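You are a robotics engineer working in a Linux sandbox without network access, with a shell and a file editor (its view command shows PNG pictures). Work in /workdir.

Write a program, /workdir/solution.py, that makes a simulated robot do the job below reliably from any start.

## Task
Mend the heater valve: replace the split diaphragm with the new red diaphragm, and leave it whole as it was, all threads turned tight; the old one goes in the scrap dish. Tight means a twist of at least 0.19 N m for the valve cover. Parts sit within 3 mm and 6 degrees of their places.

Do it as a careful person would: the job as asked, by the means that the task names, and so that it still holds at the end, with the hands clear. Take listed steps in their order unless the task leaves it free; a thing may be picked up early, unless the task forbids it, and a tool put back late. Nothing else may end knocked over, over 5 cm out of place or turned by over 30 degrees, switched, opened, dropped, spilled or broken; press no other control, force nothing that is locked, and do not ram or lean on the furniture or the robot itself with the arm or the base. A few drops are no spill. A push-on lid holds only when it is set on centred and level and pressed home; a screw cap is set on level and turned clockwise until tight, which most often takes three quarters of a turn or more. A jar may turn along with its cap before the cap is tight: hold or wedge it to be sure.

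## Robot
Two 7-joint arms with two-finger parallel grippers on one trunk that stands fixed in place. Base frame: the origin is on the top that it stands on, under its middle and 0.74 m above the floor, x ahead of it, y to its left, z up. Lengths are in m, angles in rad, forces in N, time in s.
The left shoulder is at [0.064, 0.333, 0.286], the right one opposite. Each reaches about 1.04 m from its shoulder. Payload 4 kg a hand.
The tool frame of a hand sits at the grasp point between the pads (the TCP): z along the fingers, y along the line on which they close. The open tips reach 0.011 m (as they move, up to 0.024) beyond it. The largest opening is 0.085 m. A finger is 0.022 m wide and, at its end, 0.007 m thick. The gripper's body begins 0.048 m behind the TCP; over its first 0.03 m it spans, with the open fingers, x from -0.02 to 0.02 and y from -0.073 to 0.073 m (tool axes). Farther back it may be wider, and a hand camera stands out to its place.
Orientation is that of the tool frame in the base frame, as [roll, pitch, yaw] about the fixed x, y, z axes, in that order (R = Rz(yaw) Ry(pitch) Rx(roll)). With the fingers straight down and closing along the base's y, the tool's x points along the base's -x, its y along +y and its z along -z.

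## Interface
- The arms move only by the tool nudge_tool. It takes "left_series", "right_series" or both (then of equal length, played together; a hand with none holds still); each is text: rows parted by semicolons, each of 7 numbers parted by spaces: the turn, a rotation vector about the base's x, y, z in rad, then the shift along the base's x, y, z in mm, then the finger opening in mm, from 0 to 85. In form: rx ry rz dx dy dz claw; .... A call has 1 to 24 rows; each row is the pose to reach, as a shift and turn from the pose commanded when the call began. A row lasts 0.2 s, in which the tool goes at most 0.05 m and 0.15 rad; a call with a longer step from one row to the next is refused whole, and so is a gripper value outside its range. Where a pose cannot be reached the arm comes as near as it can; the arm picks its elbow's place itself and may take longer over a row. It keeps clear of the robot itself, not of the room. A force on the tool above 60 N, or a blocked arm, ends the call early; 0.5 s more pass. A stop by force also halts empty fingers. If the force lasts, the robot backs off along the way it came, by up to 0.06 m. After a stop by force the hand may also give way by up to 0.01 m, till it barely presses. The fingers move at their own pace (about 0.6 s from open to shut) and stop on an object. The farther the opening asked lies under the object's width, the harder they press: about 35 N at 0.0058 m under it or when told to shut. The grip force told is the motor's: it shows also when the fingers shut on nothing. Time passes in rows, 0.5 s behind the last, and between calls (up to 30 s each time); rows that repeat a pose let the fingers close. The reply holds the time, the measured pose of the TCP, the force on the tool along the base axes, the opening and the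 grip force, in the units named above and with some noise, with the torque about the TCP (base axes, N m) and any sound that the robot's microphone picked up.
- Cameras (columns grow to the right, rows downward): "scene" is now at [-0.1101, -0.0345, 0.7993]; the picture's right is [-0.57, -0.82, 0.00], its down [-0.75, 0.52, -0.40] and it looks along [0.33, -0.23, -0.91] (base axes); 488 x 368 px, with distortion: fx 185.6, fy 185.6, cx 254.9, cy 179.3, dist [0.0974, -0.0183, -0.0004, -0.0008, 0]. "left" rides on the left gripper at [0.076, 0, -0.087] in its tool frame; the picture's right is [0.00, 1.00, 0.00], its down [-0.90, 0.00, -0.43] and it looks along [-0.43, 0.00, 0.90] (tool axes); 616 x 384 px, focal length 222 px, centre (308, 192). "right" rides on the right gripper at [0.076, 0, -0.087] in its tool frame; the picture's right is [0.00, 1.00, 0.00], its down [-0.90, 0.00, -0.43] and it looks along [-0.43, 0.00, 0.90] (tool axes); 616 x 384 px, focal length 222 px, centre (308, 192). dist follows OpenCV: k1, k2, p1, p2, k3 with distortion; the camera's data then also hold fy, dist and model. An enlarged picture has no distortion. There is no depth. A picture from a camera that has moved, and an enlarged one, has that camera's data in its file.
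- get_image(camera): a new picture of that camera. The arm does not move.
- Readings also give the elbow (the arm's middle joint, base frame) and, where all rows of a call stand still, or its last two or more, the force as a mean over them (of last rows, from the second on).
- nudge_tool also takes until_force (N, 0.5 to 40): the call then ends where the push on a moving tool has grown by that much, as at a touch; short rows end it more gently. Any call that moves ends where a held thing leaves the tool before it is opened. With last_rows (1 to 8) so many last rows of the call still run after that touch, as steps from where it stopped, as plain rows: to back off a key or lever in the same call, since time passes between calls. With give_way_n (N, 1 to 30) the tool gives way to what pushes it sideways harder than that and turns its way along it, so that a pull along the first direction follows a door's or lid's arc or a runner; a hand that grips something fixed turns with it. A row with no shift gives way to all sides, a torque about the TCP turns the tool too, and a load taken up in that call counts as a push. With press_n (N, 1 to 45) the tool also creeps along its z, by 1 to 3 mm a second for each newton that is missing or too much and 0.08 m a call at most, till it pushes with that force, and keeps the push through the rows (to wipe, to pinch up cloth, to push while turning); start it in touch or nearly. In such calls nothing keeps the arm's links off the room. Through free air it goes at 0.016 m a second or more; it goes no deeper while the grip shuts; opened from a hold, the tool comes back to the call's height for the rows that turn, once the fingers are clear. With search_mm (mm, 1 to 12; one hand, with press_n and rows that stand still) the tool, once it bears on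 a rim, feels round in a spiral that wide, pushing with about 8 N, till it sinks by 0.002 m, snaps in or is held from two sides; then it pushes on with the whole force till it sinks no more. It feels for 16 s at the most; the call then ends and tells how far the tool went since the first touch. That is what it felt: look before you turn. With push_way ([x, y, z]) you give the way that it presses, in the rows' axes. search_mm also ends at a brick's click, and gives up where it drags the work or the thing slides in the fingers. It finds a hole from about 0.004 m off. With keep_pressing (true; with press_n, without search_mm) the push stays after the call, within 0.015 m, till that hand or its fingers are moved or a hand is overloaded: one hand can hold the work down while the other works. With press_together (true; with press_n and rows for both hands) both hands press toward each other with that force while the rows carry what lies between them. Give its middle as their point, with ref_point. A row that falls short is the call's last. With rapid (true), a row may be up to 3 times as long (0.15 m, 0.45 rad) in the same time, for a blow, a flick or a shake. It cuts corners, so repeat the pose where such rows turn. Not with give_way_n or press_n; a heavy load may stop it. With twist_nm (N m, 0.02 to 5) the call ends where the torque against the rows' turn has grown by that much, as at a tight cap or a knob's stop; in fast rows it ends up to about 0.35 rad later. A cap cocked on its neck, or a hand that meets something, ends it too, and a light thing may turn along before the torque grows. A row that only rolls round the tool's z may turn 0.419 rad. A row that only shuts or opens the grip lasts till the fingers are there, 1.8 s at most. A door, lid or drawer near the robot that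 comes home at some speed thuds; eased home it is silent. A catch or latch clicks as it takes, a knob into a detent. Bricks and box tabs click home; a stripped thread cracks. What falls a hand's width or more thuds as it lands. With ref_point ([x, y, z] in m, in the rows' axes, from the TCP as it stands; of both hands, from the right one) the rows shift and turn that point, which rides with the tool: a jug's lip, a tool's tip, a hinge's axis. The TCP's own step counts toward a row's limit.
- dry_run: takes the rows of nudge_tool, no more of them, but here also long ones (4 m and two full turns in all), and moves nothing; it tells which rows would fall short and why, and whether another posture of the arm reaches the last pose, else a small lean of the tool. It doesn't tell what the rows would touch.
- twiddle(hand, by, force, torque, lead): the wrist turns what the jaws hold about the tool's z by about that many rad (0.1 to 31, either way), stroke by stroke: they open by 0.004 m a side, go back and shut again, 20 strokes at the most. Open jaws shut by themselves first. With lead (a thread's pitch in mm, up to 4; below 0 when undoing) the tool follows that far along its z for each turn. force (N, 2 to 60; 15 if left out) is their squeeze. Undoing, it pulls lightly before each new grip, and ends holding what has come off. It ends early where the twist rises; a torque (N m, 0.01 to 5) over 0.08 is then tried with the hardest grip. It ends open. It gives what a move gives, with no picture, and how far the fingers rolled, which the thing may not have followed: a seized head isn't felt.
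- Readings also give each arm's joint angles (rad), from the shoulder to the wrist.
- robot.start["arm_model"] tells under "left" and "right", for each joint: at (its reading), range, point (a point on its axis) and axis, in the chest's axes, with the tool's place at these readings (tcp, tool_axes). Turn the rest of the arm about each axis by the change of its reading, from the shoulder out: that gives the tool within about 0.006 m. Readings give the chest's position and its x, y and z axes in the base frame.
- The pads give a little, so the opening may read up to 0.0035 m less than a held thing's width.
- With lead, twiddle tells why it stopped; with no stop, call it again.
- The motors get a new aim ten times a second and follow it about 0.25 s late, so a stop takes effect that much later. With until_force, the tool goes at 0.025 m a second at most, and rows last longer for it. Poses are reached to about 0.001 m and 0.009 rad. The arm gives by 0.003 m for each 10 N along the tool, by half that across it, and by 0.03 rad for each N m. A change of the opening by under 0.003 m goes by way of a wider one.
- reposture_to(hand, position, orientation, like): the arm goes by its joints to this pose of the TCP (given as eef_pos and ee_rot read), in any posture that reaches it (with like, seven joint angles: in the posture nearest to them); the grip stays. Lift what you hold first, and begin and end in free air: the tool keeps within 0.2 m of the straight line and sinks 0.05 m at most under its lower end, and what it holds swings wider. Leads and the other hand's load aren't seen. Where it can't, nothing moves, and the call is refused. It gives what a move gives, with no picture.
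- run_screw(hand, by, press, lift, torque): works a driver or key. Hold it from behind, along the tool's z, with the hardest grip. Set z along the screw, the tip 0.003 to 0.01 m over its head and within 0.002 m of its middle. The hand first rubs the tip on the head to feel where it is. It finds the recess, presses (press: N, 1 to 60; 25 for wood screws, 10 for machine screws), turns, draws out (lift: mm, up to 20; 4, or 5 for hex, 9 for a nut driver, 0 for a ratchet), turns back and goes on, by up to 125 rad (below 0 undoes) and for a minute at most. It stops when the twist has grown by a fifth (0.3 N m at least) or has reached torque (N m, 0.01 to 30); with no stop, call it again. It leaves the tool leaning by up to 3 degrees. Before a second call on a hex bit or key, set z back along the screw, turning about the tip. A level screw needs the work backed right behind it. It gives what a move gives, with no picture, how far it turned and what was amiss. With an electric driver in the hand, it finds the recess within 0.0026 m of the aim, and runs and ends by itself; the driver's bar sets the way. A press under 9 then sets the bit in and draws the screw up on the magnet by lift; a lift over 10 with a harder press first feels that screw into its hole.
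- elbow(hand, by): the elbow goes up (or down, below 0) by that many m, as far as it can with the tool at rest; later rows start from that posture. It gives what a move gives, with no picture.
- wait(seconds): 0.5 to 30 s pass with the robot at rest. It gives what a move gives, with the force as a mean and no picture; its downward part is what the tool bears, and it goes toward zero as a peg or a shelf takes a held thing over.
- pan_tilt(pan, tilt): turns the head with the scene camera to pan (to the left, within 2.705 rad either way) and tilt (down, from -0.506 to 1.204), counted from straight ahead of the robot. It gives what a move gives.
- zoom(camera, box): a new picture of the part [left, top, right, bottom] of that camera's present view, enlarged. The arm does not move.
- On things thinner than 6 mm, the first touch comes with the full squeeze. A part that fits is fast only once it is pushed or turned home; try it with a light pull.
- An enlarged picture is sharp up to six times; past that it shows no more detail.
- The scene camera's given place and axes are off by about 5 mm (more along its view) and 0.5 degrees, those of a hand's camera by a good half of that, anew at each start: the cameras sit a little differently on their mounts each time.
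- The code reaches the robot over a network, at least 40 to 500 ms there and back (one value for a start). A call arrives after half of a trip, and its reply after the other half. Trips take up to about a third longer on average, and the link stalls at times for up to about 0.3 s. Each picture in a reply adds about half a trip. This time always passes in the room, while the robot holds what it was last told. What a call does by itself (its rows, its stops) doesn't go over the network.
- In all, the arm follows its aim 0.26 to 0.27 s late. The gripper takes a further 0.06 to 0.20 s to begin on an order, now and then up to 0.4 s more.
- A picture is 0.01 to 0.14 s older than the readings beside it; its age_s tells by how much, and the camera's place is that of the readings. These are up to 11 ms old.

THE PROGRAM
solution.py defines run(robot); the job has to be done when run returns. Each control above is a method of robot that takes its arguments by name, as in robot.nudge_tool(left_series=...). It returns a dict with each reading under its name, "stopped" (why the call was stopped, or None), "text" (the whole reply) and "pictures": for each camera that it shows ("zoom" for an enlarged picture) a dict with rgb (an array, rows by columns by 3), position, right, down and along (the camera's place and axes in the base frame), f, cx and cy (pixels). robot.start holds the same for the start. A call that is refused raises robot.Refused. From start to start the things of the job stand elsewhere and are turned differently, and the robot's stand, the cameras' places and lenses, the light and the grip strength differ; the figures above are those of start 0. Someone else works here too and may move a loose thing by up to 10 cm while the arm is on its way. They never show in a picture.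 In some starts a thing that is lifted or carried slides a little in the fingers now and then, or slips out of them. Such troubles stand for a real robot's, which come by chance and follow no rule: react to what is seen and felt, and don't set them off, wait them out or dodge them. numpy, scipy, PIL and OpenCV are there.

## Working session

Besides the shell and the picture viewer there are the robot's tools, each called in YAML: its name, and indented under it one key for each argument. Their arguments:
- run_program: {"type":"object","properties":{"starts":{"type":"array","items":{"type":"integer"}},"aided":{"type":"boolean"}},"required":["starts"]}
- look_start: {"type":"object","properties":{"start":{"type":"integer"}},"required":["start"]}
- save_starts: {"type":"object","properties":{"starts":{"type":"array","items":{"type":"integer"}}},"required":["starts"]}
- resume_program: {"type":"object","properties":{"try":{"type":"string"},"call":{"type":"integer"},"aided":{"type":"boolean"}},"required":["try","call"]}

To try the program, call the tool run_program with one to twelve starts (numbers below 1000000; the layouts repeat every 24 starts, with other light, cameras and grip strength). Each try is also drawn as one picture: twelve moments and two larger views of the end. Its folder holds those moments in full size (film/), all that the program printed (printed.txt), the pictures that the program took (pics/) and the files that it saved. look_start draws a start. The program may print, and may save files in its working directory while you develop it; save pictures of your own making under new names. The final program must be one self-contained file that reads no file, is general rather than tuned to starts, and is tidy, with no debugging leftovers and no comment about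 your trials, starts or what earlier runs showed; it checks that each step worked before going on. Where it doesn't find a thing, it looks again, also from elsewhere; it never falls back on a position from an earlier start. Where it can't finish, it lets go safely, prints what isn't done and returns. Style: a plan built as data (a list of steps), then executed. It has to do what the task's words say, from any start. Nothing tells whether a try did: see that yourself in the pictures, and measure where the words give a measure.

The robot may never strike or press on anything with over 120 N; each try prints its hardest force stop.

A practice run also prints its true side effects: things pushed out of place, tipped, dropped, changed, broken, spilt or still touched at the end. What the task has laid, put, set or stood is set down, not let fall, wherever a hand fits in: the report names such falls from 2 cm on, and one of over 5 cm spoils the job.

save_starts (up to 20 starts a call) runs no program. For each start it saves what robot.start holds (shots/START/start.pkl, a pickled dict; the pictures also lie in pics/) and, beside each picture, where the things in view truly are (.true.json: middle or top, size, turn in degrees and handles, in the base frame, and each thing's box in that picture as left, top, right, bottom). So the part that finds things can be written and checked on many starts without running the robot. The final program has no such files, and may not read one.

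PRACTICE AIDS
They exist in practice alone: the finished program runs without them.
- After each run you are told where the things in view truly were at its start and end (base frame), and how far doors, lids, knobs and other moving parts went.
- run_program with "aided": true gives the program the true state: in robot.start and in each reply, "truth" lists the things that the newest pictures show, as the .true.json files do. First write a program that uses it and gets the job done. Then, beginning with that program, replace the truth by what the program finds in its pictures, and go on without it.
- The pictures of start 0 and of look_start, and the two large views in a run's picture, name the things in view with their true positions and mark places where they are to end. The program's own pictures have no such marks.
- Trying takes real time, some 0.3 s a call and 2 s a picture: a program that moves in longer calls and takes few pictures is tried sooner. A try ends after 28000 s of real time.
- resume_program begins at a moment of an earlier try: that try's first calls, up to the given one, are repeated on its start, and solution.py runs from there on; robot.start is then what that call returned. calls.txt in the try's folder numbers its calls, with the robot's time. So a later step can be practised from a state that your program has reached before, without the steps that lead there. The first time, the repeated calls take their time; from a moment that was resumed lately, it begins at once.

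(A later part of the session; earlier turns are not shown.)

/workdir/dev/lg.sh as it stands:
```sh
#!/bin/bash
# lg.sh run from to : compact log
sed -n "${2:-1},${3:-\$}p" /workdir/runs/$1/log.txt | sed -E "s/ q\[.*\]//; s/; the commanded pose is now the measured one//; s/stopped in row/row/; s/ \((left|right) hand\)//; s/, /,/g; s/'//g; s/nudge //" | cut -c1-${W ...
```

```bash
cd /workdir; W=170 dev/lg.sh 017_start39 | sed -n '/== put the cover/,$p' | head -10;  W=170 dev/lg.sh 017_start38 | sed -n '/== put the cover/,$p' | head -9; echo; W=175 dev/lg.sh 017_start37 | sed -n '/== screw the cover/,$p' | sed -E 's/ M\[[^]]*\]//' | head -130
```

```text
== put the cover aside
  62 get_image right
    free_place  -> [ 0.278 -0.402  0.   ] 0.4s
  63 r x20  t158.0 p[278.0,-402.4,89.5] y75 l0.3 F[-0.7,0.8,-1.7] M[0.0,0.0,0.01] foot[277.7,-402.6,31.7] w0.0323 g35.9 
  64 zoom right
    fit valve cover hand q0.63 at[276.2,-405.7,33.0] tilt4.3 err[-1.8,-3.7,1.0] T0 inhand[-3.3,-0.7,56.5] a-4.0
    fit valve cover hand q0.88 at[276.7,-403.8,32.5] tilt7.4 err[-1.3,-1.8,0.5] T0 inhand[-1.4,-0.7,57.0] a7.7
  65 r x7 {until_force: 4} t160.6 p[281.1,-393.6,63.8] y75 l7.7 F[0.3,0.1,-2.4] M[-0.02,0.0,-0.01] foot[278.3,-402.2,7.5] w0.0323 g35.8 
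  66 r x14 {until_force: 3} t162.3 p[280.9,-393.7,62.3] y75 l7.7 F[0.1,-0.2,-2.6] M[0.0,0.0,0.02] foot[278.1,-402.3,6.0] w0.0323 g35.8 STOP row 5: the force on the tool c
    lower -0.006 -> 0.006030549092961614 0.0s
== put the cover aside
  62 get_image right
    free_place  -> [ 0.566 -0.418  0.   ] 0.4s
  63 r x24  t181.2 p[555.6,-407.2,89.7] y76 l-0.0 F[0.0,0.6,-2.0] M[0.03,-0.02,-0.04] foot[555.6,-407.2,31.9] w0.0302 g36.6 
  64 r x1  t182.3 p[566.0,-417.2,89.2] y75 l-0.0 F[-0.6,0.3,-1.3] M[0.04,0.02,0.0] foot[566.1,-417.2,31.4] w0.0302 g37.3 
  65 zoom right
    fit valve cover hand q0.61 at[565.9,-420.8,34.1] tilt4.1 err[-0.1,-3.8,1.1] T0 inhand[-3.5,0.7,55.1] a-4.1
    fit valve cover hand q0.63 at[565.9,-420.8,33.7] tilt3.8 err[-0.1,-3.8,0.7] T0 inhand[-3.5,0.8,55.5] a-3.8
    fit valve cover hand q0.59 at[565.9,-420.9,33.5] tilt3.8 err[-0.1,-3.9,0.5] T0 inhand[-3.6,0.8,55.7] a-3.8

== screw the cover on tight
  180 l x9  t372.5 p[454.9,318.9,108.5] y-30 l0.1 F[0.0,0.8,1.0]  w0.0279 g0.0 
  181 zoom left
    fit valve cover  q0.80 at[455.1,319.9,0.4] tilt5.5 err[0.1,-0.1,0.4] T0 
  182 l x15  t376.5 p[455.8,319.6,158.9] y60 l-0.1 F[-0.8,-0.6,0.8]  w0.0279 g0.1 
  183 zoom left
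    fit valve cover  q0.78 at[455.1,319.7,0.4] tilt2.9 err[0.1,-0.3,0.4] T0 
    fit valve cover  q0.75 at[455.1,319.8,0.4] tilt2.4 err[0.1,-0.2,0.4] T0 
  184 l x3  t378.7 p[451.4,320.4,105.6] y60 l-1.1 F[-0.1,-0.5,-1.4]  w0.0527 g0.1 
  185 l x10 {until_force: 8} t381.3 p[452.1,320.0,57.9] y60 l-1.1 F[-0.4,-0.5,-0.6]  w0.0527 g0.1 
  186 zoom left
    fit valve cover  q0.65 at[455.4,319.6,0.4] tilt2.9 err[0.4,-0.4,0.4] T0 
  187 l x1  t382.5 p[452.2,319.9,58.2] y60 l-1.2 F[0.0,0.1,0.9]  w0.0527 g0.1 
  188 l x2  t384.4 p[452.4,319.9,58.8] y60 l-1.3 F[0.0,0.2,3.2]  w0.033 g21.9 
  189 l x6 {until_force: 9} t386.2 p[452.8,319.0,70.3] y60 l-1.2 F[-0.6,-0.5,-2.3]  w0.0328 g21.5 
  190 l x2  t387.2 p[452.0,319.2,89.7] y60 l-1.2 F[0.2,0.4,-1.5] foot[454.9,318.9,31.9] w0.0328 g21.2 
  191 l x24  t392.8 p[395.7,113.3,190.5] y60 l-0.4 F[-1.0,-0.9,-1.8] foot[396.1,113.5,132.7] w0.0328 g22.1 
  192 l x2  t393.8 p[368.3,102.5,190.9] y60 l-0.1 F[0.6,-0.8,-2.7] foot[368.2,102.7,133.1] w0.0328 g21.7 
  193 zoom left
    fit valve  q0.70 at[354.3,179.0,0.0] tilt0.0 err[0.3,-1.0,0.0] T0 
  194 l x6  t396.1 p[354.5,179.2,189.8] y60 l-0.1 F[0.9,0.9,-3.0] foot[354.4,179.4,132.0] w0.0328 g21.7 
  195 zoom left
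    fit valve cover hand q0.73 at[354.3,179.5,130.9] tilt1.0 err[-0.7,-0.5,-1.1] T1 inhand[0.1,-0.1,58.9] a-1.1
  196 l x5 {until_force: 4} t398.0 p[353.8,177.3,171.4] y60 l-1.2 F[0.7,1.0,-1.6] foot[354.3,178.5,112.5] w0.0328 g21.8 
  197 l x1  t398.8 p[354.1,178.4,172.1] y60 l-1.2 F[0.6,0.6,-1.9] foot[354.6,179.6,113.2] w0.0328 g21.3 
  198 l x24 {until_force: 3} t404.2 p[353.9,178.1,124.2] y60 l-1.2 F[0.7,0.5,-1.4] foot[354.4,179.3,65.3] w0.0328 g21.7 
  199 l x10 {until_force: 3} t406.4 p[353.6,178.8,112.1] y60 l-1.2 F[-0.1,1.3,-3.5] foot[354.1,180.0,53.2] w0.0328 g21.3 STOP row 8: the force on the tool c
    lower 0.046 -> 0.05320675211368365 0.0s
  200 l x4 {press_n: 6,search_mm: 3,push_way: [0,0,-1]} t412.5 p[353.5,179.0,111.7] y59 l-1.2 F[1.9,-0.6,-3.8] foot[354.4,180.0,52.8] w0.0328 g22.0 STOP row
!! Trouble(the valve cover does not go in) [screw_on_cover,insert]
  201 l x7  t414.1 p[355.7,180.6,160.5] y59 l-1.1 F[0.9,-0.4,0.1] foot[357.0,181.2,101.6] w0.0001 g17.4 STOP row 6: the held thing left the tool
  202 l x2  t415.5 p[355.2,180.4,160.1] y59 l-1.1 F[0.3,0.1,-0.3]  w0.0536 g0.0 
  203 l x1  t416.3 p[354.7,180.3,169.5] y59 l-1.1 F[-0.7,0.1,0.4]  w0.0536 g0.1 
== screw the cover on tight
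  204 l x5  t418.1 p[325.6,128.4,105.4] y60 l-0.2 F[0.6,-0.9,0.5]  w0.0536 g0.1 
  205 zoom left
    fit valve cover  q0.90 at[353.9,178.0,50.0] tilt0.2 err[-0.1,-0.0,-0.0] T0 
  206 l x5  t420.1 p[353.3,176.7,155.1] y67 l-0.3 F[-0.9,0.2,-0.8]  w0.0536 g0.1 
  207 zoom left
    fit valve cover  q0.78 at[354.6,178.3,50.5] tilt1.4 err[0.6,0.3,0.5] T0 
  208 l x1  t421.4 p[353.2,176.4,155.1] y67 l-1.5 F[0.1,-0.6,-0.3]  w0.0536 g0.0 
  209 l x10 {until_force: 8} t424.0 p[353.5,177.3,108.1] y67 l-1.5 F[0.7,0.2,-0.5]  w0.0536 g0.0 
  210 zoom left
    fit valve cover  q0.55 at[354.7,178.2,50.5] tilt1.4 err[0.7,0.2,0.5] T0 
  211 l x1  t425.0 p[353.6,177.0,108.3] y67 l-1.5 F[0.0,-0.3,-0.2]  w0.0536 g0.1 
  212 l x2  t426.4 p[353.6,177.0,108.3] y67 l-1.5 F[0.7,-0.2,0.2]  w0.0318 g21.8 
  213 l x6 {until_force: 9} t427.7 p[353.5,177.2,109.2] y67 l-1.5 F[-0.9,0.8,2.7]  w0.0302 g21.5 STOP row 3: the force on the tool changed by as much as w
  214 l x1  t428.5 p[353.5,177.2,109.2] y67 l-1.5 F[-3.2,1.2,5.2]  w0.0302 g21.9 
!! Trouble(the valve cover does not come away) [screw_on_cover,take,take_up]
  215 l x2  t430.3 p[353.5,177.2,109.2] y67 l-1.5 F[-0.3,0.4,-0.3]  w0.0534 g0.0 
  216 l x7  t432.4 p[353.7,176.6,169.9] y68 l-1.4 F[0.0,0.1,-0.4]  w0.0534 g0.0 
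== screw the cover on tight
  217 l x1  t433.3 p[354.2,176.8,155.5] y68 l-1.5 F[-0.3,0.0,0.7]  w0.0534 g0.0 
  218 zoom left
    fit valve cover  q0.78 at[354.6,178.4,50.8] tilt1.4 err[0.6,0.4,0.8] T0 
  219 l x1  t434.6 p[354.2,176.6,155.9] y68 l-1.4 F[0.4,-0.1,0.0]  w0.0534 g0.1 
  220 l x10 {until_force: 8} t437.2 p[354.0,176.3,107.5] y68 l-1.5 F[-1.3,-0.2,0.1]  w0.0534 g0.1 
  221 zoom left
    fit valve cover  q0.57 at[354.4,178.0,50.8] tilt1.4 err[0.4,0.0,0.8] T0 
  222 l x1  t438.3 p[354.1,176.1,107.8] y68 l-1.4 F[0.1,0.0,-0.1]  w0.0534 g0.0 
  223 l x2  t439.5 p[353.4,176.6,107.9] y68 l-1.5 F[-2.5,2.0,0.4]  w0.0309 g22.3 
  224 l x6 {until_force: 9} t440.8 p[354.0,176.1,108.0] y68 l-1.4 F[-0.2,0.4,-0.6]  w0.0304 g22.2 STOP row 4: the force on the tool changed by as much as was 
  225 l x1  t441.6 p[353.6,176.3,108.2] y67 l-1.5 F[0.1,0.1,0.8]  w0.0304 g22.0 
!! Trouble(the valve cover does not come away) [screw_on_cover,take,take_up]
  226 l x2  t442.9 p[353.6,176.3,108.2] y67 l-1.5 F[-0.2,-0.2,-0.7]  w0.0533 g0.1 
  227 l x7  t444.9 p[352.8,177.0,169.5] y67 l-1.5 F[0.0,-0.4,0.3]  w0.0533 g0.1 
== screw the cover on tight
  228 l x1  t445.8 p[353.0,176.9,157.0] y67 l-1.5 F[0.7,0.3,0.3]  w0.0533 g0.1 
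  229 zoom left
    fit valve cover  q0.79 at[354.6,178.3,50.7] tilt1.4 err[0.6,0.3,0.7] T0 
  230 l x1  t447.0 p[352.7,177.1,156.8] y67 l-1.5 F[-0.5,-0.1,-0.1]  w0.0533 g0.1 
  231 l x10 {until_force: 8} t449.6 p[353.1,177.9,109.3] y67 l-1.5 F[0.4,-0.7,0.0]  w0.0533 g0.0 
  232 zoom left
    fit valve cover  q0.66 at[354.9,178.2,50.7] tilt1.4 err[0.9,0.2,0.7] T0 
  233 l x1  t450.7 p[353.8,177.2,108.6] y67 l-1.5 F[0.6,1.0,-0.1]  w0.0533 g0.1 
  234 l x2  t452.1 p[353.3,176.9,109.0] y67 l-1.5 F[-0.7,-0.5,-0.3]  w0.0304 g21.7 
  235 l x6 {until_force: 9} t453.9 p[353.4,176.9,120.6] y67 l-1.4 F[-0.1,1.2,-1.3]  w0.0304 g21.5 
  236 l x6  t455.7 p[352.8,177.5,191.3] y67 l-1.5 F[-0.1,-0.6,-2.2] foot[353.8,178.7,133.5] w0.0304 g21.7 
  237 l x6  t457.7 p[367.5,101.3,190.8] y60 l0.1 F[-0.3,-0.2,-2.2] foot[367.8,101.0,133.0] w0.0304 g21.4 
  238 zoom left
    fit valve  q0.70 at[353.8,177.1,0.0] tilt0.0 err[-0.2,-0.9,0.0] T0 
  239 l x6  t460.0 p[352.9,177.4,190.5] y60 l0.1 F[-0.4,0.4,-1.6] foot[353.2,177.1,132.7] w0.0304 g21.8 
  240 zoom left
    fit valve cover hand q0.79 at[353.2,176.7,131.4] tilt1.6 err[0.2,-0.3,-0.6] T2 inhand[-0.4,0.2,59.1] a-1.5
  241 l x5 {until_force: 4} t461.8 p[352.9,176.4,171.8] y60 l-1.5 F[0.3,0.3,-2.0] foot[354.1,177.1,112.8] w0.0304 g22.0 
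  242 l x24 {until_force: 3} t467.2 p[352.7,176.0,125.0] y60 l-1.4 F[0.7,-0.1,-2.3] foot[353.8,176.7,66.0] w0.0304 g21.9 
  243 l x10 {until_force: 3} t469.8 p[353.1,176.9,109.1] y60 l-1.5 F[1.3,0.0,-2.5] foot[354.3,177.6,50.1] w0.0304 g21.3 STOP row 10: the force on the tool cha
    lower 0.046 -> 0.05005758903794423 0.0s
  244 l x24 {twist_nm: 0.12} t475.2 p[352.9,178.5,108.6] y-21 l-1.6 F[2.8,3.2,0.8]  w0.0304 g21.5 
  245 l x24 {twist_nm: 0.12} t480.6 p[354.6,178.9,108.1] y-106 l-1.4 F[-1.1,4.0,0.0]  w0.0304 g21.5 
  246 l x4 {twist_nm: 0.12} t482.0 p[354.8,178.7,108.0] y-120 l-1.4 F[-1.4,3.7,3.3]  w0.0304 g22.0 
  247 l x2  t483.9 p[354.8,178.8,108.0] y-120 l-1.4 F[1.0,-0.4,-0.2]  w0.0531 g0.0 
  248 l x24  t489.3 p[352.0,176.3,108.4] y39 l-1.6 F[-0.4,0.8,0.5]  w0.0531 g0.0 
  249 l x3  t490.5 p[352.9,176.3,108.6] y60 l-1.7 F[-0.7,-0.5,0.9]  w0.0531 g0.1 
  250 l x2  t491.9 p[353.0,176.4,108.5] y60 l-1.7 F[-0.3,1.1,0.5]  w0.0304 g21.8 
  251 l x24 {twist_nm: 0.12} t497.3 p[352.3,178.7,108.1] y-21 l-1.6 F[-1.0,3.9,6.2]  w0.0304 g21.7 
  252 l x24 {twist_nm: 0.12} t502.7 p[354.8,179.7,107.4] y-106 l-1.5 F[-1.8,3.2,3.2]  w0.0304 g21.5 
  253 l x4 {twist_nm: 0.12} t504.2 p[355.1,179.5,107.3] y-120 l-1.4 F[0.1,4.5,6.0]  w0.0304 g21.5 
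  254 l x2  t505.9 p[355.1,179.5,107.2] y-120 l-1.4 F[-1.0,-0.2,-0.1]  w0.0532 g0.1 
  255 l x24  t511.3 p[352.5,176.7,107.3] y39 l-1.4 F[-0.3,-0.9,0.7]  w0.0532 g0.1 
  256 l x3  t512.5 p[352.5,176.0,107.7] y60 l-1.5 F[-0.8,0.0,-1.2]  w0.0532 g0.2 
  257 l x2  t513.9 p[352.8,176.0,107.6] y60 l-1.5 F[0.3,0.1,0.8]  w0.0305 g22.0 
  258 l x24 {twist_nm: 0.12} t519.3 p[352.1,178.7,106.9] y-21 l-1.4 F[-1.8,2.3,6.5]  w0.0305 g21.9 
  259 l x24 {twist_nm: 0.12} t524.7 p[354.7,179.8,106.0] y-106 l-1.3 F[-0.6,4.9,3.4]  w0.0305 g21.8 
  260 l x4 {twist_nm: 0.12} t526.1 p[355.1,179.6,105.9] y-120 l-1.4 F[1.1,3.9,3.5]  w0.0305 g21.6 
  261 l x2  t527.9 p[355.1,179.6,105.9] y-120 l-1.4 F[-0.5,-0.7,1.1]  w0.0534 g0.0 
  262 l x24  t533.4 p[352.6,176.3,106.5] y39 l-1.4 F[-0.3,0.1,-0.9]  w0.0534 g0.2 
  263 l x3  t534.6 p[352.5,175.8,106.6] y60 l-1.5 F[0.1,-0.5,0.5]  w0.0534 g0.0 
  264 l x2  t536.0 p[352.6,175.7,106.4] y60 l-1.5 F[0.5,0.4,-0.5]  w0.0307 g21.6 
  265 l x24 {twist_nm: 0.12} t541.4 p[351.8,178.7,106.1] y-21 l-1.4 F[-3.1,4.1,7.6]  w0.0307 g21.6 
  266 l x24 {twist_nm: 0.12} t546.8 p[354.8,179.9,105.1] y-106 l-1.2 F[0.7,5.3,3.2]  w0.0307 g21.8 
  267 l x4 {twist_nm: 0.12} t548.2 p[355.3,179.5,104.9] y-120 l-1.1 F[2.7,5.9,2.9]  w0.0307 g21.4 
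  268 l x2  t550.1 p[355.3,179.6,104.9] y-120 l-1.1 F[-0.9,0.4,-1.0]  w0.0533 g0.0 
  269 l x24  t555.5 p[352.3,176.6,104.7] y39 l-1.5 F[-0.6,0.6,0.9]  w0.0533 g0.0 
  270 l x3  t556.7 p[352.9,175.9,105.1] y60 l-1.5 F[-0.3,0.5,-0.2]  w0.0533 g0.1 
  271 l x2  t558.1 p[353.1,175.9,105.0] y60 l-1.5 F[2.5,-0.2,-0.5]  w0.0306 g21.6 
  272 l x24 {twist_nm: 0.12} t563.5 p[352.1,178.8,104.4] y-21 l-1.4 F[-0.9,2.8,3.5]  w0.0306 g21.8 
  273 l x24 {twist_nm: 0.12} t569.2 p[355.1,179.8,103.8] y-105 l-1.4 F[1.1,-0.7,-0.6]  w0.0306 g21.7 STOP row 24: the torque grew by the amount asked
  274 l x4  t570.6 p[355.1,179.8,103.8] y-107 l-1.4 F[0.0,0.5,3.9]  w0.0306 g21.4 
    twist 0.19
  275 l x4  t572.0 p[355.2,179.8,103.8] y-108 l-1.5 F[-0.2,1.2,5.4]  w0.0306 g22.0 
    twist 0.212
  276 l x4  t573.4 p[355.3,179.7,103.8] y-109 l-1.5 F[0.1,-0.8,5.2]  w0.0306 g21.7 
    twist 0.179
  277 l x4  t574.8 p[355.3,179.7,103.8] y-110 l-1.5 F[-0.9,0.2,5.1]  w0.0306 g21.4 
    twist 0.242
  278 l x4  t576.3 p[355.3,179.7,103.8] y-112 l-1.5 F[-0.5,-0.3,4.9]  w0.0306 g21.9 
    twist 0.231
  279 l x4  t577.7 p[355.4,179.7,103.8] y-113 l-1.5 F[-2.0,0.5,5.3]  w0.0306 g22.0 
    twist 0.275
```

```bash
cd /workdir && ls && wc -l src/*.py dev/*.py && cat build.sh && cat src/00_head.py src/10_parts.py
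```

```text
build.sh
dev
mont.py
pics
runs
shots
show_starts.py
solution.py
src
start0
    89 src/00_head.py
    86 src/10_parts.py
   267 src/20_vision.py
   303 src/40_arm.py
   641 src/50_job.py
    23 dev/cols.py
    31 dev/data.py
    13 dev/e1.py
    14 dev/e2.py
    14 dev/e3.py
    16 dev/e4.py
    20 dev/e5.py
    20 dev/e6.py
    23 dev/e7.py
    39 dev/e8.py
    30 dev/e9.py
     6 dev/ed.py
    68 dev/exp1.py
    13 dev/face.py
    64 dev/hooks.py
    45 dev/lib0.py
    31 dev/maps.py
    21 dev/ov.py
    11 dev/t_cal.py
    39 dev/t_circ.py
    13 dev/t_false.py
    20 dev/t_find.py
    22 dev/t_geo.py
     6 dev/t_tour.py
     7 dev/t_x.py
    33 dev/vis.py
  2028 total
#!/bin/bash
# build.sh [dev]
cd /workdir; cat src/[0-9]*.py > solution.py; [ "$1" = dev ] && cat dev/hooks.py >> solution.py
python -c "import ast;ast.parse(open('solution.py').read())"; wc -l solution.py
"""Mend the heater valve: open it, swap the diaphragm, and close it tight again.

One hand does the work and sees with its own camera.  Lengths are in m, angles in rad.
A pose is a pair (point, axes): a place, and a 3 x 3 matrix with the axes as its columns.
"""
from collections import namedtuple
from itertools import product

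import cv2
import numpy as np
from scipy import ndimage
from scipy.optimize import least_squares
from scipy.spatial.transform import Rotation, Slerp

UP = np.array([0.0, 0.0, 1.0])
TURN = 2 * np.pi


class Trouble(Exception):
    """A step did not work out; it may be tried again."""


# ---------------------------------------------------------------- geometry

def length(v):
    return np.linalg.norm(v, axis=-1)


def unit(v):
    return v / np.maximum(length(v), 1e-12)[..., None]


def dot(a, b):
    return (a * b).sum(-1)


def wrap(angle, period=TURN):
    return (angle + period / 2) % period - period / 2


def heading(yaw):
    """Level unit vectors that point along yaw."""
    return np.stack([np.cos(yaw), np.sin(yaw), 0 * np.asarray(yaw)], -1)


def turn_by(vector):
    return Rotation.from_rotvec(vector).as_matrix()


def turn_of(axes):
    return Rotation.from_matrix(axes).as_rotvec()


def tipped_to(axis):
    """The least turn that takes the vertical to this axis."""
    normal = np.cross(UP, axis)
    if length(normal) < 1e-9:
        normal = np.array([1e-9, 0.0, 0.0])
    return turn_by(unit(normal) * np.arctan2(length(normal), axis[2]))


def tilt_of(axis):
    return float(np.arccos(np.clip(axis[2], -1, 1)))


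def compose(a, b):
    return a[0] + (a[1] @ b[0][..., None])[..., 0], a[1] @ b[1]


def invert(pose):
    return -pose[1].T @ pose[0], pose[1].T


def raised(pose, by):
    return pose[0] + by * UP, pose[1]


def hand_axes(yaw, lean):
    """Tool axes with a level closing line, the camera on the side of yaw, and the wrist
    leaning toward that side by lean."""
    yaw, lean = np.broadcast_arrays(yaw, lean)
    side, c, s = heading(yaw), np.cos(lean)[..., None], np.sin(lean)[..., None]
    x, z = c * side - s * UP, -s * side - c * UP
    return np.stack([x, np.cross(z, x), z], -1)


def yaw_and_lean(axes):
    yaw = np.arctan2(axes[..., 0, 1], -axes[..., 1, 1])
    return yaw, np.arctan2(-dot(axes[..., 2], heading(yaw)), -axes[..., 2, 2])

# ---------------------------------------------------------------- the things

# A round part, measured from the middle of its foot.
#   edges: circles at which its colour ends, as (radius, height on the side that faces the camera,
#          height on the far side, +1 if the colour lies inside and -1 if outside)
#   posts: upright cylinders (radius, bottom, top) that make it up; the last one is gripped
#   seat:  height of its foot in the valve;  bite: height down to which the pads may reach
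Part = namedtuple("Part", "name shade edges posts seat bite")
UNSEEN = np.nan

COVER = Part("valve cover", "brass", ((0.0376, 0.0015, 0.0144, 1), (0.0036, 0.0545, 0.0545, -1)),
             ((0.0375, 0.0, 0.014), (0.026, 0.014, 0.031), (0.0155, 0.031, 0.054)), 0.045, 0.036)
PIN = Part("push pin", "white", ((0.01845, 0.0027, 0.0027, 1),),
           ((0.0185, 0.0, 0.003), (0.0105, 0.003, 0.019), (0.003, 0.019, 0.056)), 0.053, 0.023)
NEW = Part("red diaphragm", "red", ((0.028, 0.0024, 0.005, 1),),
           ((0.028, 0.0, 0.005), (0.007, 0.005, 0.018)), 0.050, 0.0075)
OLD = NEW._replace(name="split diaphragm", shade="black")

# The shut valve is known by its cover and the pin's tip, the open one by its rim and what lies within.
SHUT = Part("valve", "brass", ((0.0376, 0.046, 0.0596, 1), (0.003, UNSEEN, 0.1076, -1)),
            ((0.0375, 0.0, 0.076), (0.0155, 0.076, 0.099)), None, None)
RIM = (0.0332, UNSEEN, 0.056, 1)
EMPTY = Part("valve", "brass", (RIM, (0.02165, 0.051, 0.051, -1)), ((0.035, 0.0, 0.05), (0.007, 0.05, 0.068)), None, None)
WORN = EMPTY._replace(edges=(RIM, (0.02845, 0.0546, 0.0549, -1)))
MENDED = EMPTY._replace(edges=(RIM, (0.029, 0.0562, 0.0545, -1)))
DISH = Part("scrap dish", "grey", None, ((0.072, 0.0, 0.02),), None, None)

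PLATE_RADIUS, PLATE_HEIGHT, RIM_HEIGHT = 0.075, 0.035, 0.056
THREAD_LENGTH, THREAD_PITCH = 0.005, 0.002
DISH_SIDE, DISH_FLOOR = 0.11, 0.004

# The leaflet stands on a foot and leans back.  Its drawings (across, up the slope, radius)
# have the colours of the real parts.
LEAFLET_WIDTH, LEAFLET_DEPTH, LEAFLET_SLOPE, LEAFLET_LEAN = 0.42, 0.193, 0.305, np.pi / 6
LEAFLET_DRAWINGS = np.array([[0.134, 0.064, 0.03], [0.0, 0.082, 0.022], [-0.135, 0.082, 0.012],
                             [0.0, 0.229, 0.008], [-0.128, 0.195, 0.008]])
LEAFLET_BLANKS = np.array([[u, s] for u in (-0.195, -0.066, 0.06, 0.195) for s in (0.012, 0.14, 0.19, 0.235)])
FACE = turn_by([-LEAFLET_LEAN, 0, 0])


def leaflet_distance(leaflet, points):
    """Distance of points from the leaflet, whose pose is the middle of its front edge."""
    u, v, z = np.moveaxis((points - leaflet[0]) @ leaflet[1], -1, 0)
    front = z * np.sin(LEAFLET_LEAN) - v * np.cos(LEAFLET_LEAN)
    top = LEAFLET_SLOPE * np.cos(LEAFLET_LEAN)
    section = np.maximum(np.maximum(front, -v), np.maximum(v - LEAFLET_DEPTH, z - top))
    side = np.abs(u) - LEAFLET_WIDTH / 2
    return np.hypot(np.maximum(section, 0), np.maximum(side, 0)) + np.minimum(np.maximum(section, side), 0)


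def height_of(part):
    return part.posts[-1][2]


def boxes_of(posts):
    return np.array([[[-radius, -radius, bottom], [radius, radius, top]] for radius, bottom, top in posts])


def tip_reach(opening):
    """How far the fingertips stand out beyond the TCP."""
    return 0.0235 - 0.0125 * (opening / 0.085) ** 2


def finger_boxes(opening):
    """Boxes in the tool frame that enclose what the camera sees of its own gripper."""
    half, reach = opening / 2, tip_reach(opening)
    one = np.array([[[-0.012, half - 0.001, -0.05], [0.012, half + 0.0085, reach + 0.0005]],
                    [[-0.012, half, -0.05], [0.012, half + 0.016, reach - 0.007]],
                    [[-0.02, half, -0.08], [0.02, 0.04 + 0.9 * half, reach - 0.046]]])
    return np.vstack([one, np.sort(one * [1, -1, 1], axis=1), [[[-0.04, -0.075, -0.08], [0.018, 0.075, -0.05]]]])


def hidden(eye, points, screens):
    """Which points are screened from the eye; each named screen is a pose with boxes in it."""
    found = np.zeros(points.shape[:-1], bool)
    for (origin, axes), boxes in screens.values():
        start = (eye - origin) @ axes
        slowness = 1 / (np.moveaxis((points - eye) @ axes, -1, 0) + 1e-12)
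        for low, high in boxes:
            enter, leave = 0.0, 0.995
            for k in range(3):
                a, b = (low[k] - start[k]) * slowness[k], (high[k] - start[k]) * slowness[k]
                enter, leave = np.maximum(enter, np.minimum(a, b)), np.minimum(leave, np.maximum(a, b))
            found |= enter < leave
    return found
```

```bash
cd /workdir && cat src/20_vision.py
```

```text
# ---------------------------------------------------------------- seeing

CELL = 0.004
GRID = np.stack(np.meshgrid(np.arange(-0.25, 0.9, CELL), np.arange(-0.85, 0.85, CELL), [0.0],
                            indexing="ij"), -1)[:, :, 0]
ROUND = heading(np.linspace(0, TURN, 96, endpoint=False))
EDGE_NOISE = 0.0004


def above(value, limit, softness):
    return np.clip(0.5 + (value - limit) / (2 * softness), 0, 1)


def shades_of(rgb):
    """How far each pixel belongs to each kind of surface, from 0 to 1."""
    smooth = cv2.GaussianBlur(rgb, (0, 0), 0.8) + 4
    red, blue = np.log(smooth[..., 0] / smooth[..., 1]), np.log(smooth[..., 2] / smooth[..., 1])
    light = smooth.max(-1)
    lit = above(light, 22, 6)
    green = lit * above(-red - blue, 0.2, 0.06) * above(-red, 0.07, 0.04)
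    warm = lit * above(red - blue, 0.65, 0.15) * above(red, 0.03, 0.06)
    teal = above(blue - red, 0.42, 0.1)
    grey = (1 - green) * (1 - warm)
    return {"green": green, "table": green * (1 - teal), "mat": green * teal, "warm": warm, "grey": grey,
            "red": warm * above(red, 0.62, 0.15), "brass": warm * above(-red, -0.62, 0.15),
            "white": grey * above(light, 70, 12), "black": grey * above(-light, -62, 10)}


def sample(image, pixels):
    flat = pixels.reshape(-1, 2) - 0.5
    return ndimage.map_coordinates(image, flat.T[::-1], order=1, mode="nearest").reshape(pixels.shape[:-1])


def shifted(pose, motion):
    """The pose, shifted by the first three numbers and turned by the last three, in its own axes."""
    return compose(pose, (motion[:3], turn_by(motion[3:])))


class View:
    """A picture with its camera.  Its mount tells how the camera truly sits, as a small motion."""

    def __init__(self, picture, mount, screens):
        self.rgb = np.asarray(picture["rgb"], np.float32)
        self.shades = shades_of(self.rgb)
        self.told = (np.array(picture["position"]),
                     np.array([picture["right"], picture["down"], picture["along"]]).T)
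        self.focal, self.centre = picture["f"], np.array([picture["cx"], picture["cy"]])
        self.mount, self.screens = mount, screens

    @property
    def camera(self):
        return shifted(self.told, self.mount)

    def project(self, points, mount=None):
        """Pixels of points, and the size of a pixel there."""
        place, axes = self.camera if mount is None else shifted(self.told, mount)
        local = (points - place) @ axes
        size = np.maximum(local[..., 2], 1e-6) / self.focal
        return self.centre + local[..., :2] / size[..., None], size

    def sees(self, points, screens=None):
        pixels = self.project(points)[0]
        inside = ((pixels > 3) & (pixels < np.array(self.rgb.shape[1::-1]) - 3)).all(-1)
        inside[inside] = ~hidden(self.camera[0], points[inside], {**self.screens, **(screens or {})})
        return inside

    def shade_at(self, shade, points):
        """The shade at the points, zero where they are not seen, and where they are seen."""
        seen = self.sees(points)
        values = np.zeros(seen.shape, np.float32)
        values[seen] = sample(self.shades[shade], self.project(points[seen])[0])
        return values, seen.astype(np.float32)

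    def outline(self, part, pose, reach):
        """Looks for the part's edges within reach of where this pose puts them."""
        eye = (self.camera[0] - pose[0]) @ pose[1]
        local, outward = [], []
        for radius, near, far, sign in part.edges:
            height = np.where(ROUND @ eye > radius, near, far)
            chosen = np.isfinite(height) & (np.arange(len(ROUND)) % (1 if radius > 0.01 else 3) == 0)
            local.append((radius * ROUND + height[:, None] * UP)[chosen])
            outward.append(sign * ROUND[chosen])
        local, outward = np.vstack(local), np.vstack(outward)
        main = length(local[:, :2]) > 0.01
        seen = self.sees(pose[0] + local @ pose[1].T, {part.name: (pose, boxes_of(part.posts[-1:]))})
        local, outward, main = local[seen], outward[seen], main[seen]
        if not main.any():
            return Outline(local, outward[:, :2], outward[:, :2], main, 0)

        pixels, size = self.project(pose[0] + local @ pose[1].T)
        along, out = (self.project(pose[0] + (local + 1e-5 * way) @ pose[1].T)[0] - pixels
                      for way in (np.cross(UP, outward), outward))
        normals = unit(along[:, ::-1] * [1, -1])
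        normals *= np.sign(dot(normals, out))[:, None]
        span, band = int(reach / size.mean()) + 2, int(np.clip(0.0008 / size.mean(), 2, 5))
        steps = np.arange(-span - 2 * band, span + 2 * band + 1.0)
        lines = pixels[:, None] + steps[:, None] * normals[:, None]
        mean = ndimage.uniform_filter1d(sample(self.shades[part.shade], lines), 2 * band - 1)
        middle = np.arange(2 * band, len(steps) - 2 * band)
        fall = mean[:, middle - band] - mean[:, middle + band]
        best = middle[np.argmax(fall - 0.2 * np.abs(steps[middle]) / span, 1)]
        rows = np.arange(len(best))
        found = fall[rows, best - middle[0]] > 0.5

        # The edge lies where the colour is half way from the inner one to the outer one.
        close = lines[rows[:, None], best[:, None] + np.arange(-2 * band, 2 * band + 1)]
        colours = np.stack([sample(self.rgb[..., k], close) for k in range(3)], -1)
        inner, outer = colours[:, :band].mean(1), colours[:, -band:].mean(1)
        contrast = (inner - outer)[:, None]
        share = dot(colours[:, band:-band] - outer[:, None], contrast) / (dot(contrast, contrast) + 1)
        offsets = steps[best] - band - 0.5 + np.clip(share, 0, 1).sum(1)
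        places = pixels + offsets[:, None] * normals
        return Outline(local[found], places[found], normals[found], main[found], int(main.sum()))

    def misfit(self, outline, pose, mount=None):
        """How far, in m, the edges found lie from where this pose puts them."""
        pixels, size = self.project(pose[0] + outline.local @ pose[1].T, mount)
        return dot(pixels - outline.pixels, outline.normals) * size


# Edge points found: on the part, in the picture, their normals, which are on the main edges,
# and how many points of the main edges were in sight.
Outline = namedtuple("Outline", "local pixels normals main sought")


def solve(errors, first):
    """Finds the numbers, each expected near zero within one, that leave the least errors."""
    def residuals(numbers):
        scaled = errors(numbers) / EDGE_NOISE
        return np.concatenate([np.sign(scaled) * np.sqrt(np.log1p(scaled ** 2)), numbers])
    return least_squares(residuals, first, max_nfev=25).x


def agreement(part, view, pose):
    """The share of the part's main edges that the picture shows where this pose puts it."""
    outline = view.outline(part, pose, 0.001)
    return ((np.abs(view.misfit(outline, pose)) < 0.0007) & outline.main).sum() / max(outline.sought, 20)


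def fit(part, views, frame, slack, within=None, reaches=(0.007, 0.004, 0.002, 0.001)):
    """Fits the part to its edges by moving a frame, in which it lies, by about slack (six numbers).
    Gives its pose and how well the pictures agree with that."""
    def pose_at(numbers):
        moved = shifted(frame, numbers * slack)
        return moved if within is None else compose(moved, within)

    numbers = np.zeros(6)
    for reach in reaches:
        outlines = [view.outline(part, pose_at(numbers), reach) for view in views]
        numbers = solve(lambda x: np.concatenate([view.misfit(outline, pose_at(x))
                                                  for view, outline in zip(views, outlines)]), numbers)
    pose = pose_at(numbers)
    return pose, min(agreement(part, view, pose) for view in views)


def calibrate(views, valve):
    """Finds how the camera sits on the hand, from views of the whole valve standing still."""
    slack = np.array([0.003] * 3 + [0.006] * 3 + [0.02] * 2)
    poses = [fit(SHUT, [view], valve, FREE)[0] for view in views]
    outlines = [view.outline(SHUT, pose, 0.001) for view, pose in zip(views, poses)]

    def pose_at(numbers):
        return valve[0] + np.append(numbers[6:] * slack[6:], 0), valve[1]

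    def errors(numbers):
        return np.concatenate([view.misfit(outline, pose_at(numbers), numbers[:6] * slack[:6])
                               for view, outline in zip(views, outlines)])

    rough = least_squares(lambda x: np.append(errors(x) / EDGE_NOISE, x), np.zeros(8), loss="soft_l1").x
    numbers = solve(errors, rough)
    return numbers[:6] * slack[:6], pose_at(numbers), float(np.median(np.abs(errors(numbers))))


SLIDING = np.array([0.02, 0.02, 0.0, 0.0, 0.0, 0.0])
FREE = np.array([0.02, 0.02, 0.01, 0.0, 0.0, 0.0])
TUMBLING = np.array([0.02, 0.02, 0.01, 0.2, 0.2, 0.0])
SLIPPING = np.array([0.004, 0.0005, 0.004, 0.0, 0.06, 0.0])


def matches(views, shade, height, patterns):
    """For each place on the table, how well the shade at this height fits the best of the patterns,
    in the mean of the views that show it.  A pattern is a list of (mask, weight)."""
    maps = [view.shade_at(shade, GRID + height * UP) for view in views]
    best = 0
    for pattern in patterns:
        total = count = 0
        for values, seen in maps:
            score, shown = 0, True
            for mask, weight in pattern:
                kernel = (mask / mask.sum()).astype(np.float32)
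                share = cv2.filter2D(seen, -1, kernel, borderType=cv2.BORDER_CONSTANT)
                score = score + weight * cv2.filter2D(values, -1, kernel) / np.maximum(share, 0.01)
                shown = shown & (share > 0.65)
            total, count = total + shown * score, count + shown
        best = np.maximum(best, total / np.maximum(count, 1))
    return best


PATCH = np.stack(np.meshgrid(*[np.arange(-24, 25) * CELL] * 2, indexing="ij"), -1)


def peaks(score, least):
    """The places where the score peaks above this value, as (score, place)."""
    tops = (score == ndimage.maximum_filter(score, 11)) & (score > least)
    return list(zip(score[tops], GRID[tops]))


def spot_part(views, part, feet):
    """Likely places of the part's foot, at any of these heights, as (score, place)."""
    distance, (radius, _, top, _) = length(PATCH), part.edges[0]
    around = (distance > radius + 0.005) & (distance < radius + 0.015)
    pattern = [(distance < radius - 0.002, 1.0), (around, -1.0)]
    if RIM in part.edges:
        pattern = [(np.abs(distance - 0.031) < 0.003, 1.2), (distance < 0.017, -0.8), (around, -0.5)]
    return [(score, place + foot * UP) for foot in feet
            for score, place in peaks(matches(views, part.shade, foot + top - 0.002, [pattern]), 0.4)]


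def spot_dish(views):
    """Likely places of the dish: a grey square with the table all round."""
    sides = [np.abs(PATCH @ turn_by(yaw * UP)[:2, :2]).max(-1) - DISH_SIDE / 2
             for yaw in np.arange(0, TURN / 4, TURN / 32)]
    patterns = [[(side < -0.002, 1.0), ((side > 0.004) & (side < 0.016), -1.0)] for side in sides]
    return peaks(matches(views, "grey", 0.015, patterns), 0.55)


def find_leaflet(views):
    """Finds the leaflet by its drawings, its paper and the table before it; None if none is seen."""
    def on_face(places):
        return np.insert(places, 1, 0, axis=-1) @ FACE.T

    drawn = on_face((LEAFLET_DRAWINGS[:, None, :2] + LEAFLET_DRAWINGS[:, None, 2:] * ROUND[::16, :2]).reshape(-1, 2))
    edge = np.linspace(-0.2, 0.2, 11)[:, None] * [1, 0, 0]
    samples = [("warm", drawn), ("grey", on_face(LEAFLET_BLANKS)), ("green", edge - [0, 0.012, 0]),
               ("grey", edge + on_face(np.array([0, 0.012])))]

    def scores(places):
        axes = turn_by(places[:, 2:] * UP)
        total = 1
        for shade, local in samples:
            points = places[:, None] * [1, 1, 0] + np.einsum("nij,kj->nki", axes, local)
            hits = sights = 0
            for view in views:
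                before = dot(view.camera[0] - points[:, 0], axes @ FACE[:, 1]) < 0
                values, seen = view.shade_at(shade, points)
                hits, sights = hits + before * values.sum(1), sights + before * seen.sum(1)
            total = total * hits / (sights + 0.15 * len(local))
        return total

    guesses = [np.zeros((1, 3))]
    yaws = np.linspace(0, TURN, 60, endpoint=False)
    for view in views:
        _, _, stats, centres = cv2.connectedComponentsWithStats((view.shades["warm"] > 0.5).astype(np.uint8))
        place, axes = view.camera
        for index in 1 + np.argsort(-stats[1:, cv2.CC_STAT_AREA])[:6]:
            ray = axes @ np.append((centres[index] - view.centre) / view.focal, 1)
            for drawing in on_face(LEAFLET_DRAWINGS[:, :2]):
                point = place + ray * (drawing[2] - place[2]) / min(ray[2], -0.05)
                guesses.append((point - turn_by(yaws[:, None] * UP) @ drawing) * [1, 1, 0] + yaws[:, None] * UP)
    guesses = np.vstack(guesses)
    moves = np.stack(np.meshgrid(*[[-1, 0, 1]] * 3), -1).reshape(-1, 3) * [1, 1, 5]
    for step in (0.012, 0.008, 0.004, 0.002):
        guesses = (guesses[np.argsort(-scores(guesses))[:40], None] + step * moves).reshape(-1, 3)
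    final = scores(guesses)
    best = guesses[np.argmax(final)]
    return (best * [1, 1, 0], turn_by(best[2] * UP)) if final.max() > 0.35 else None
```

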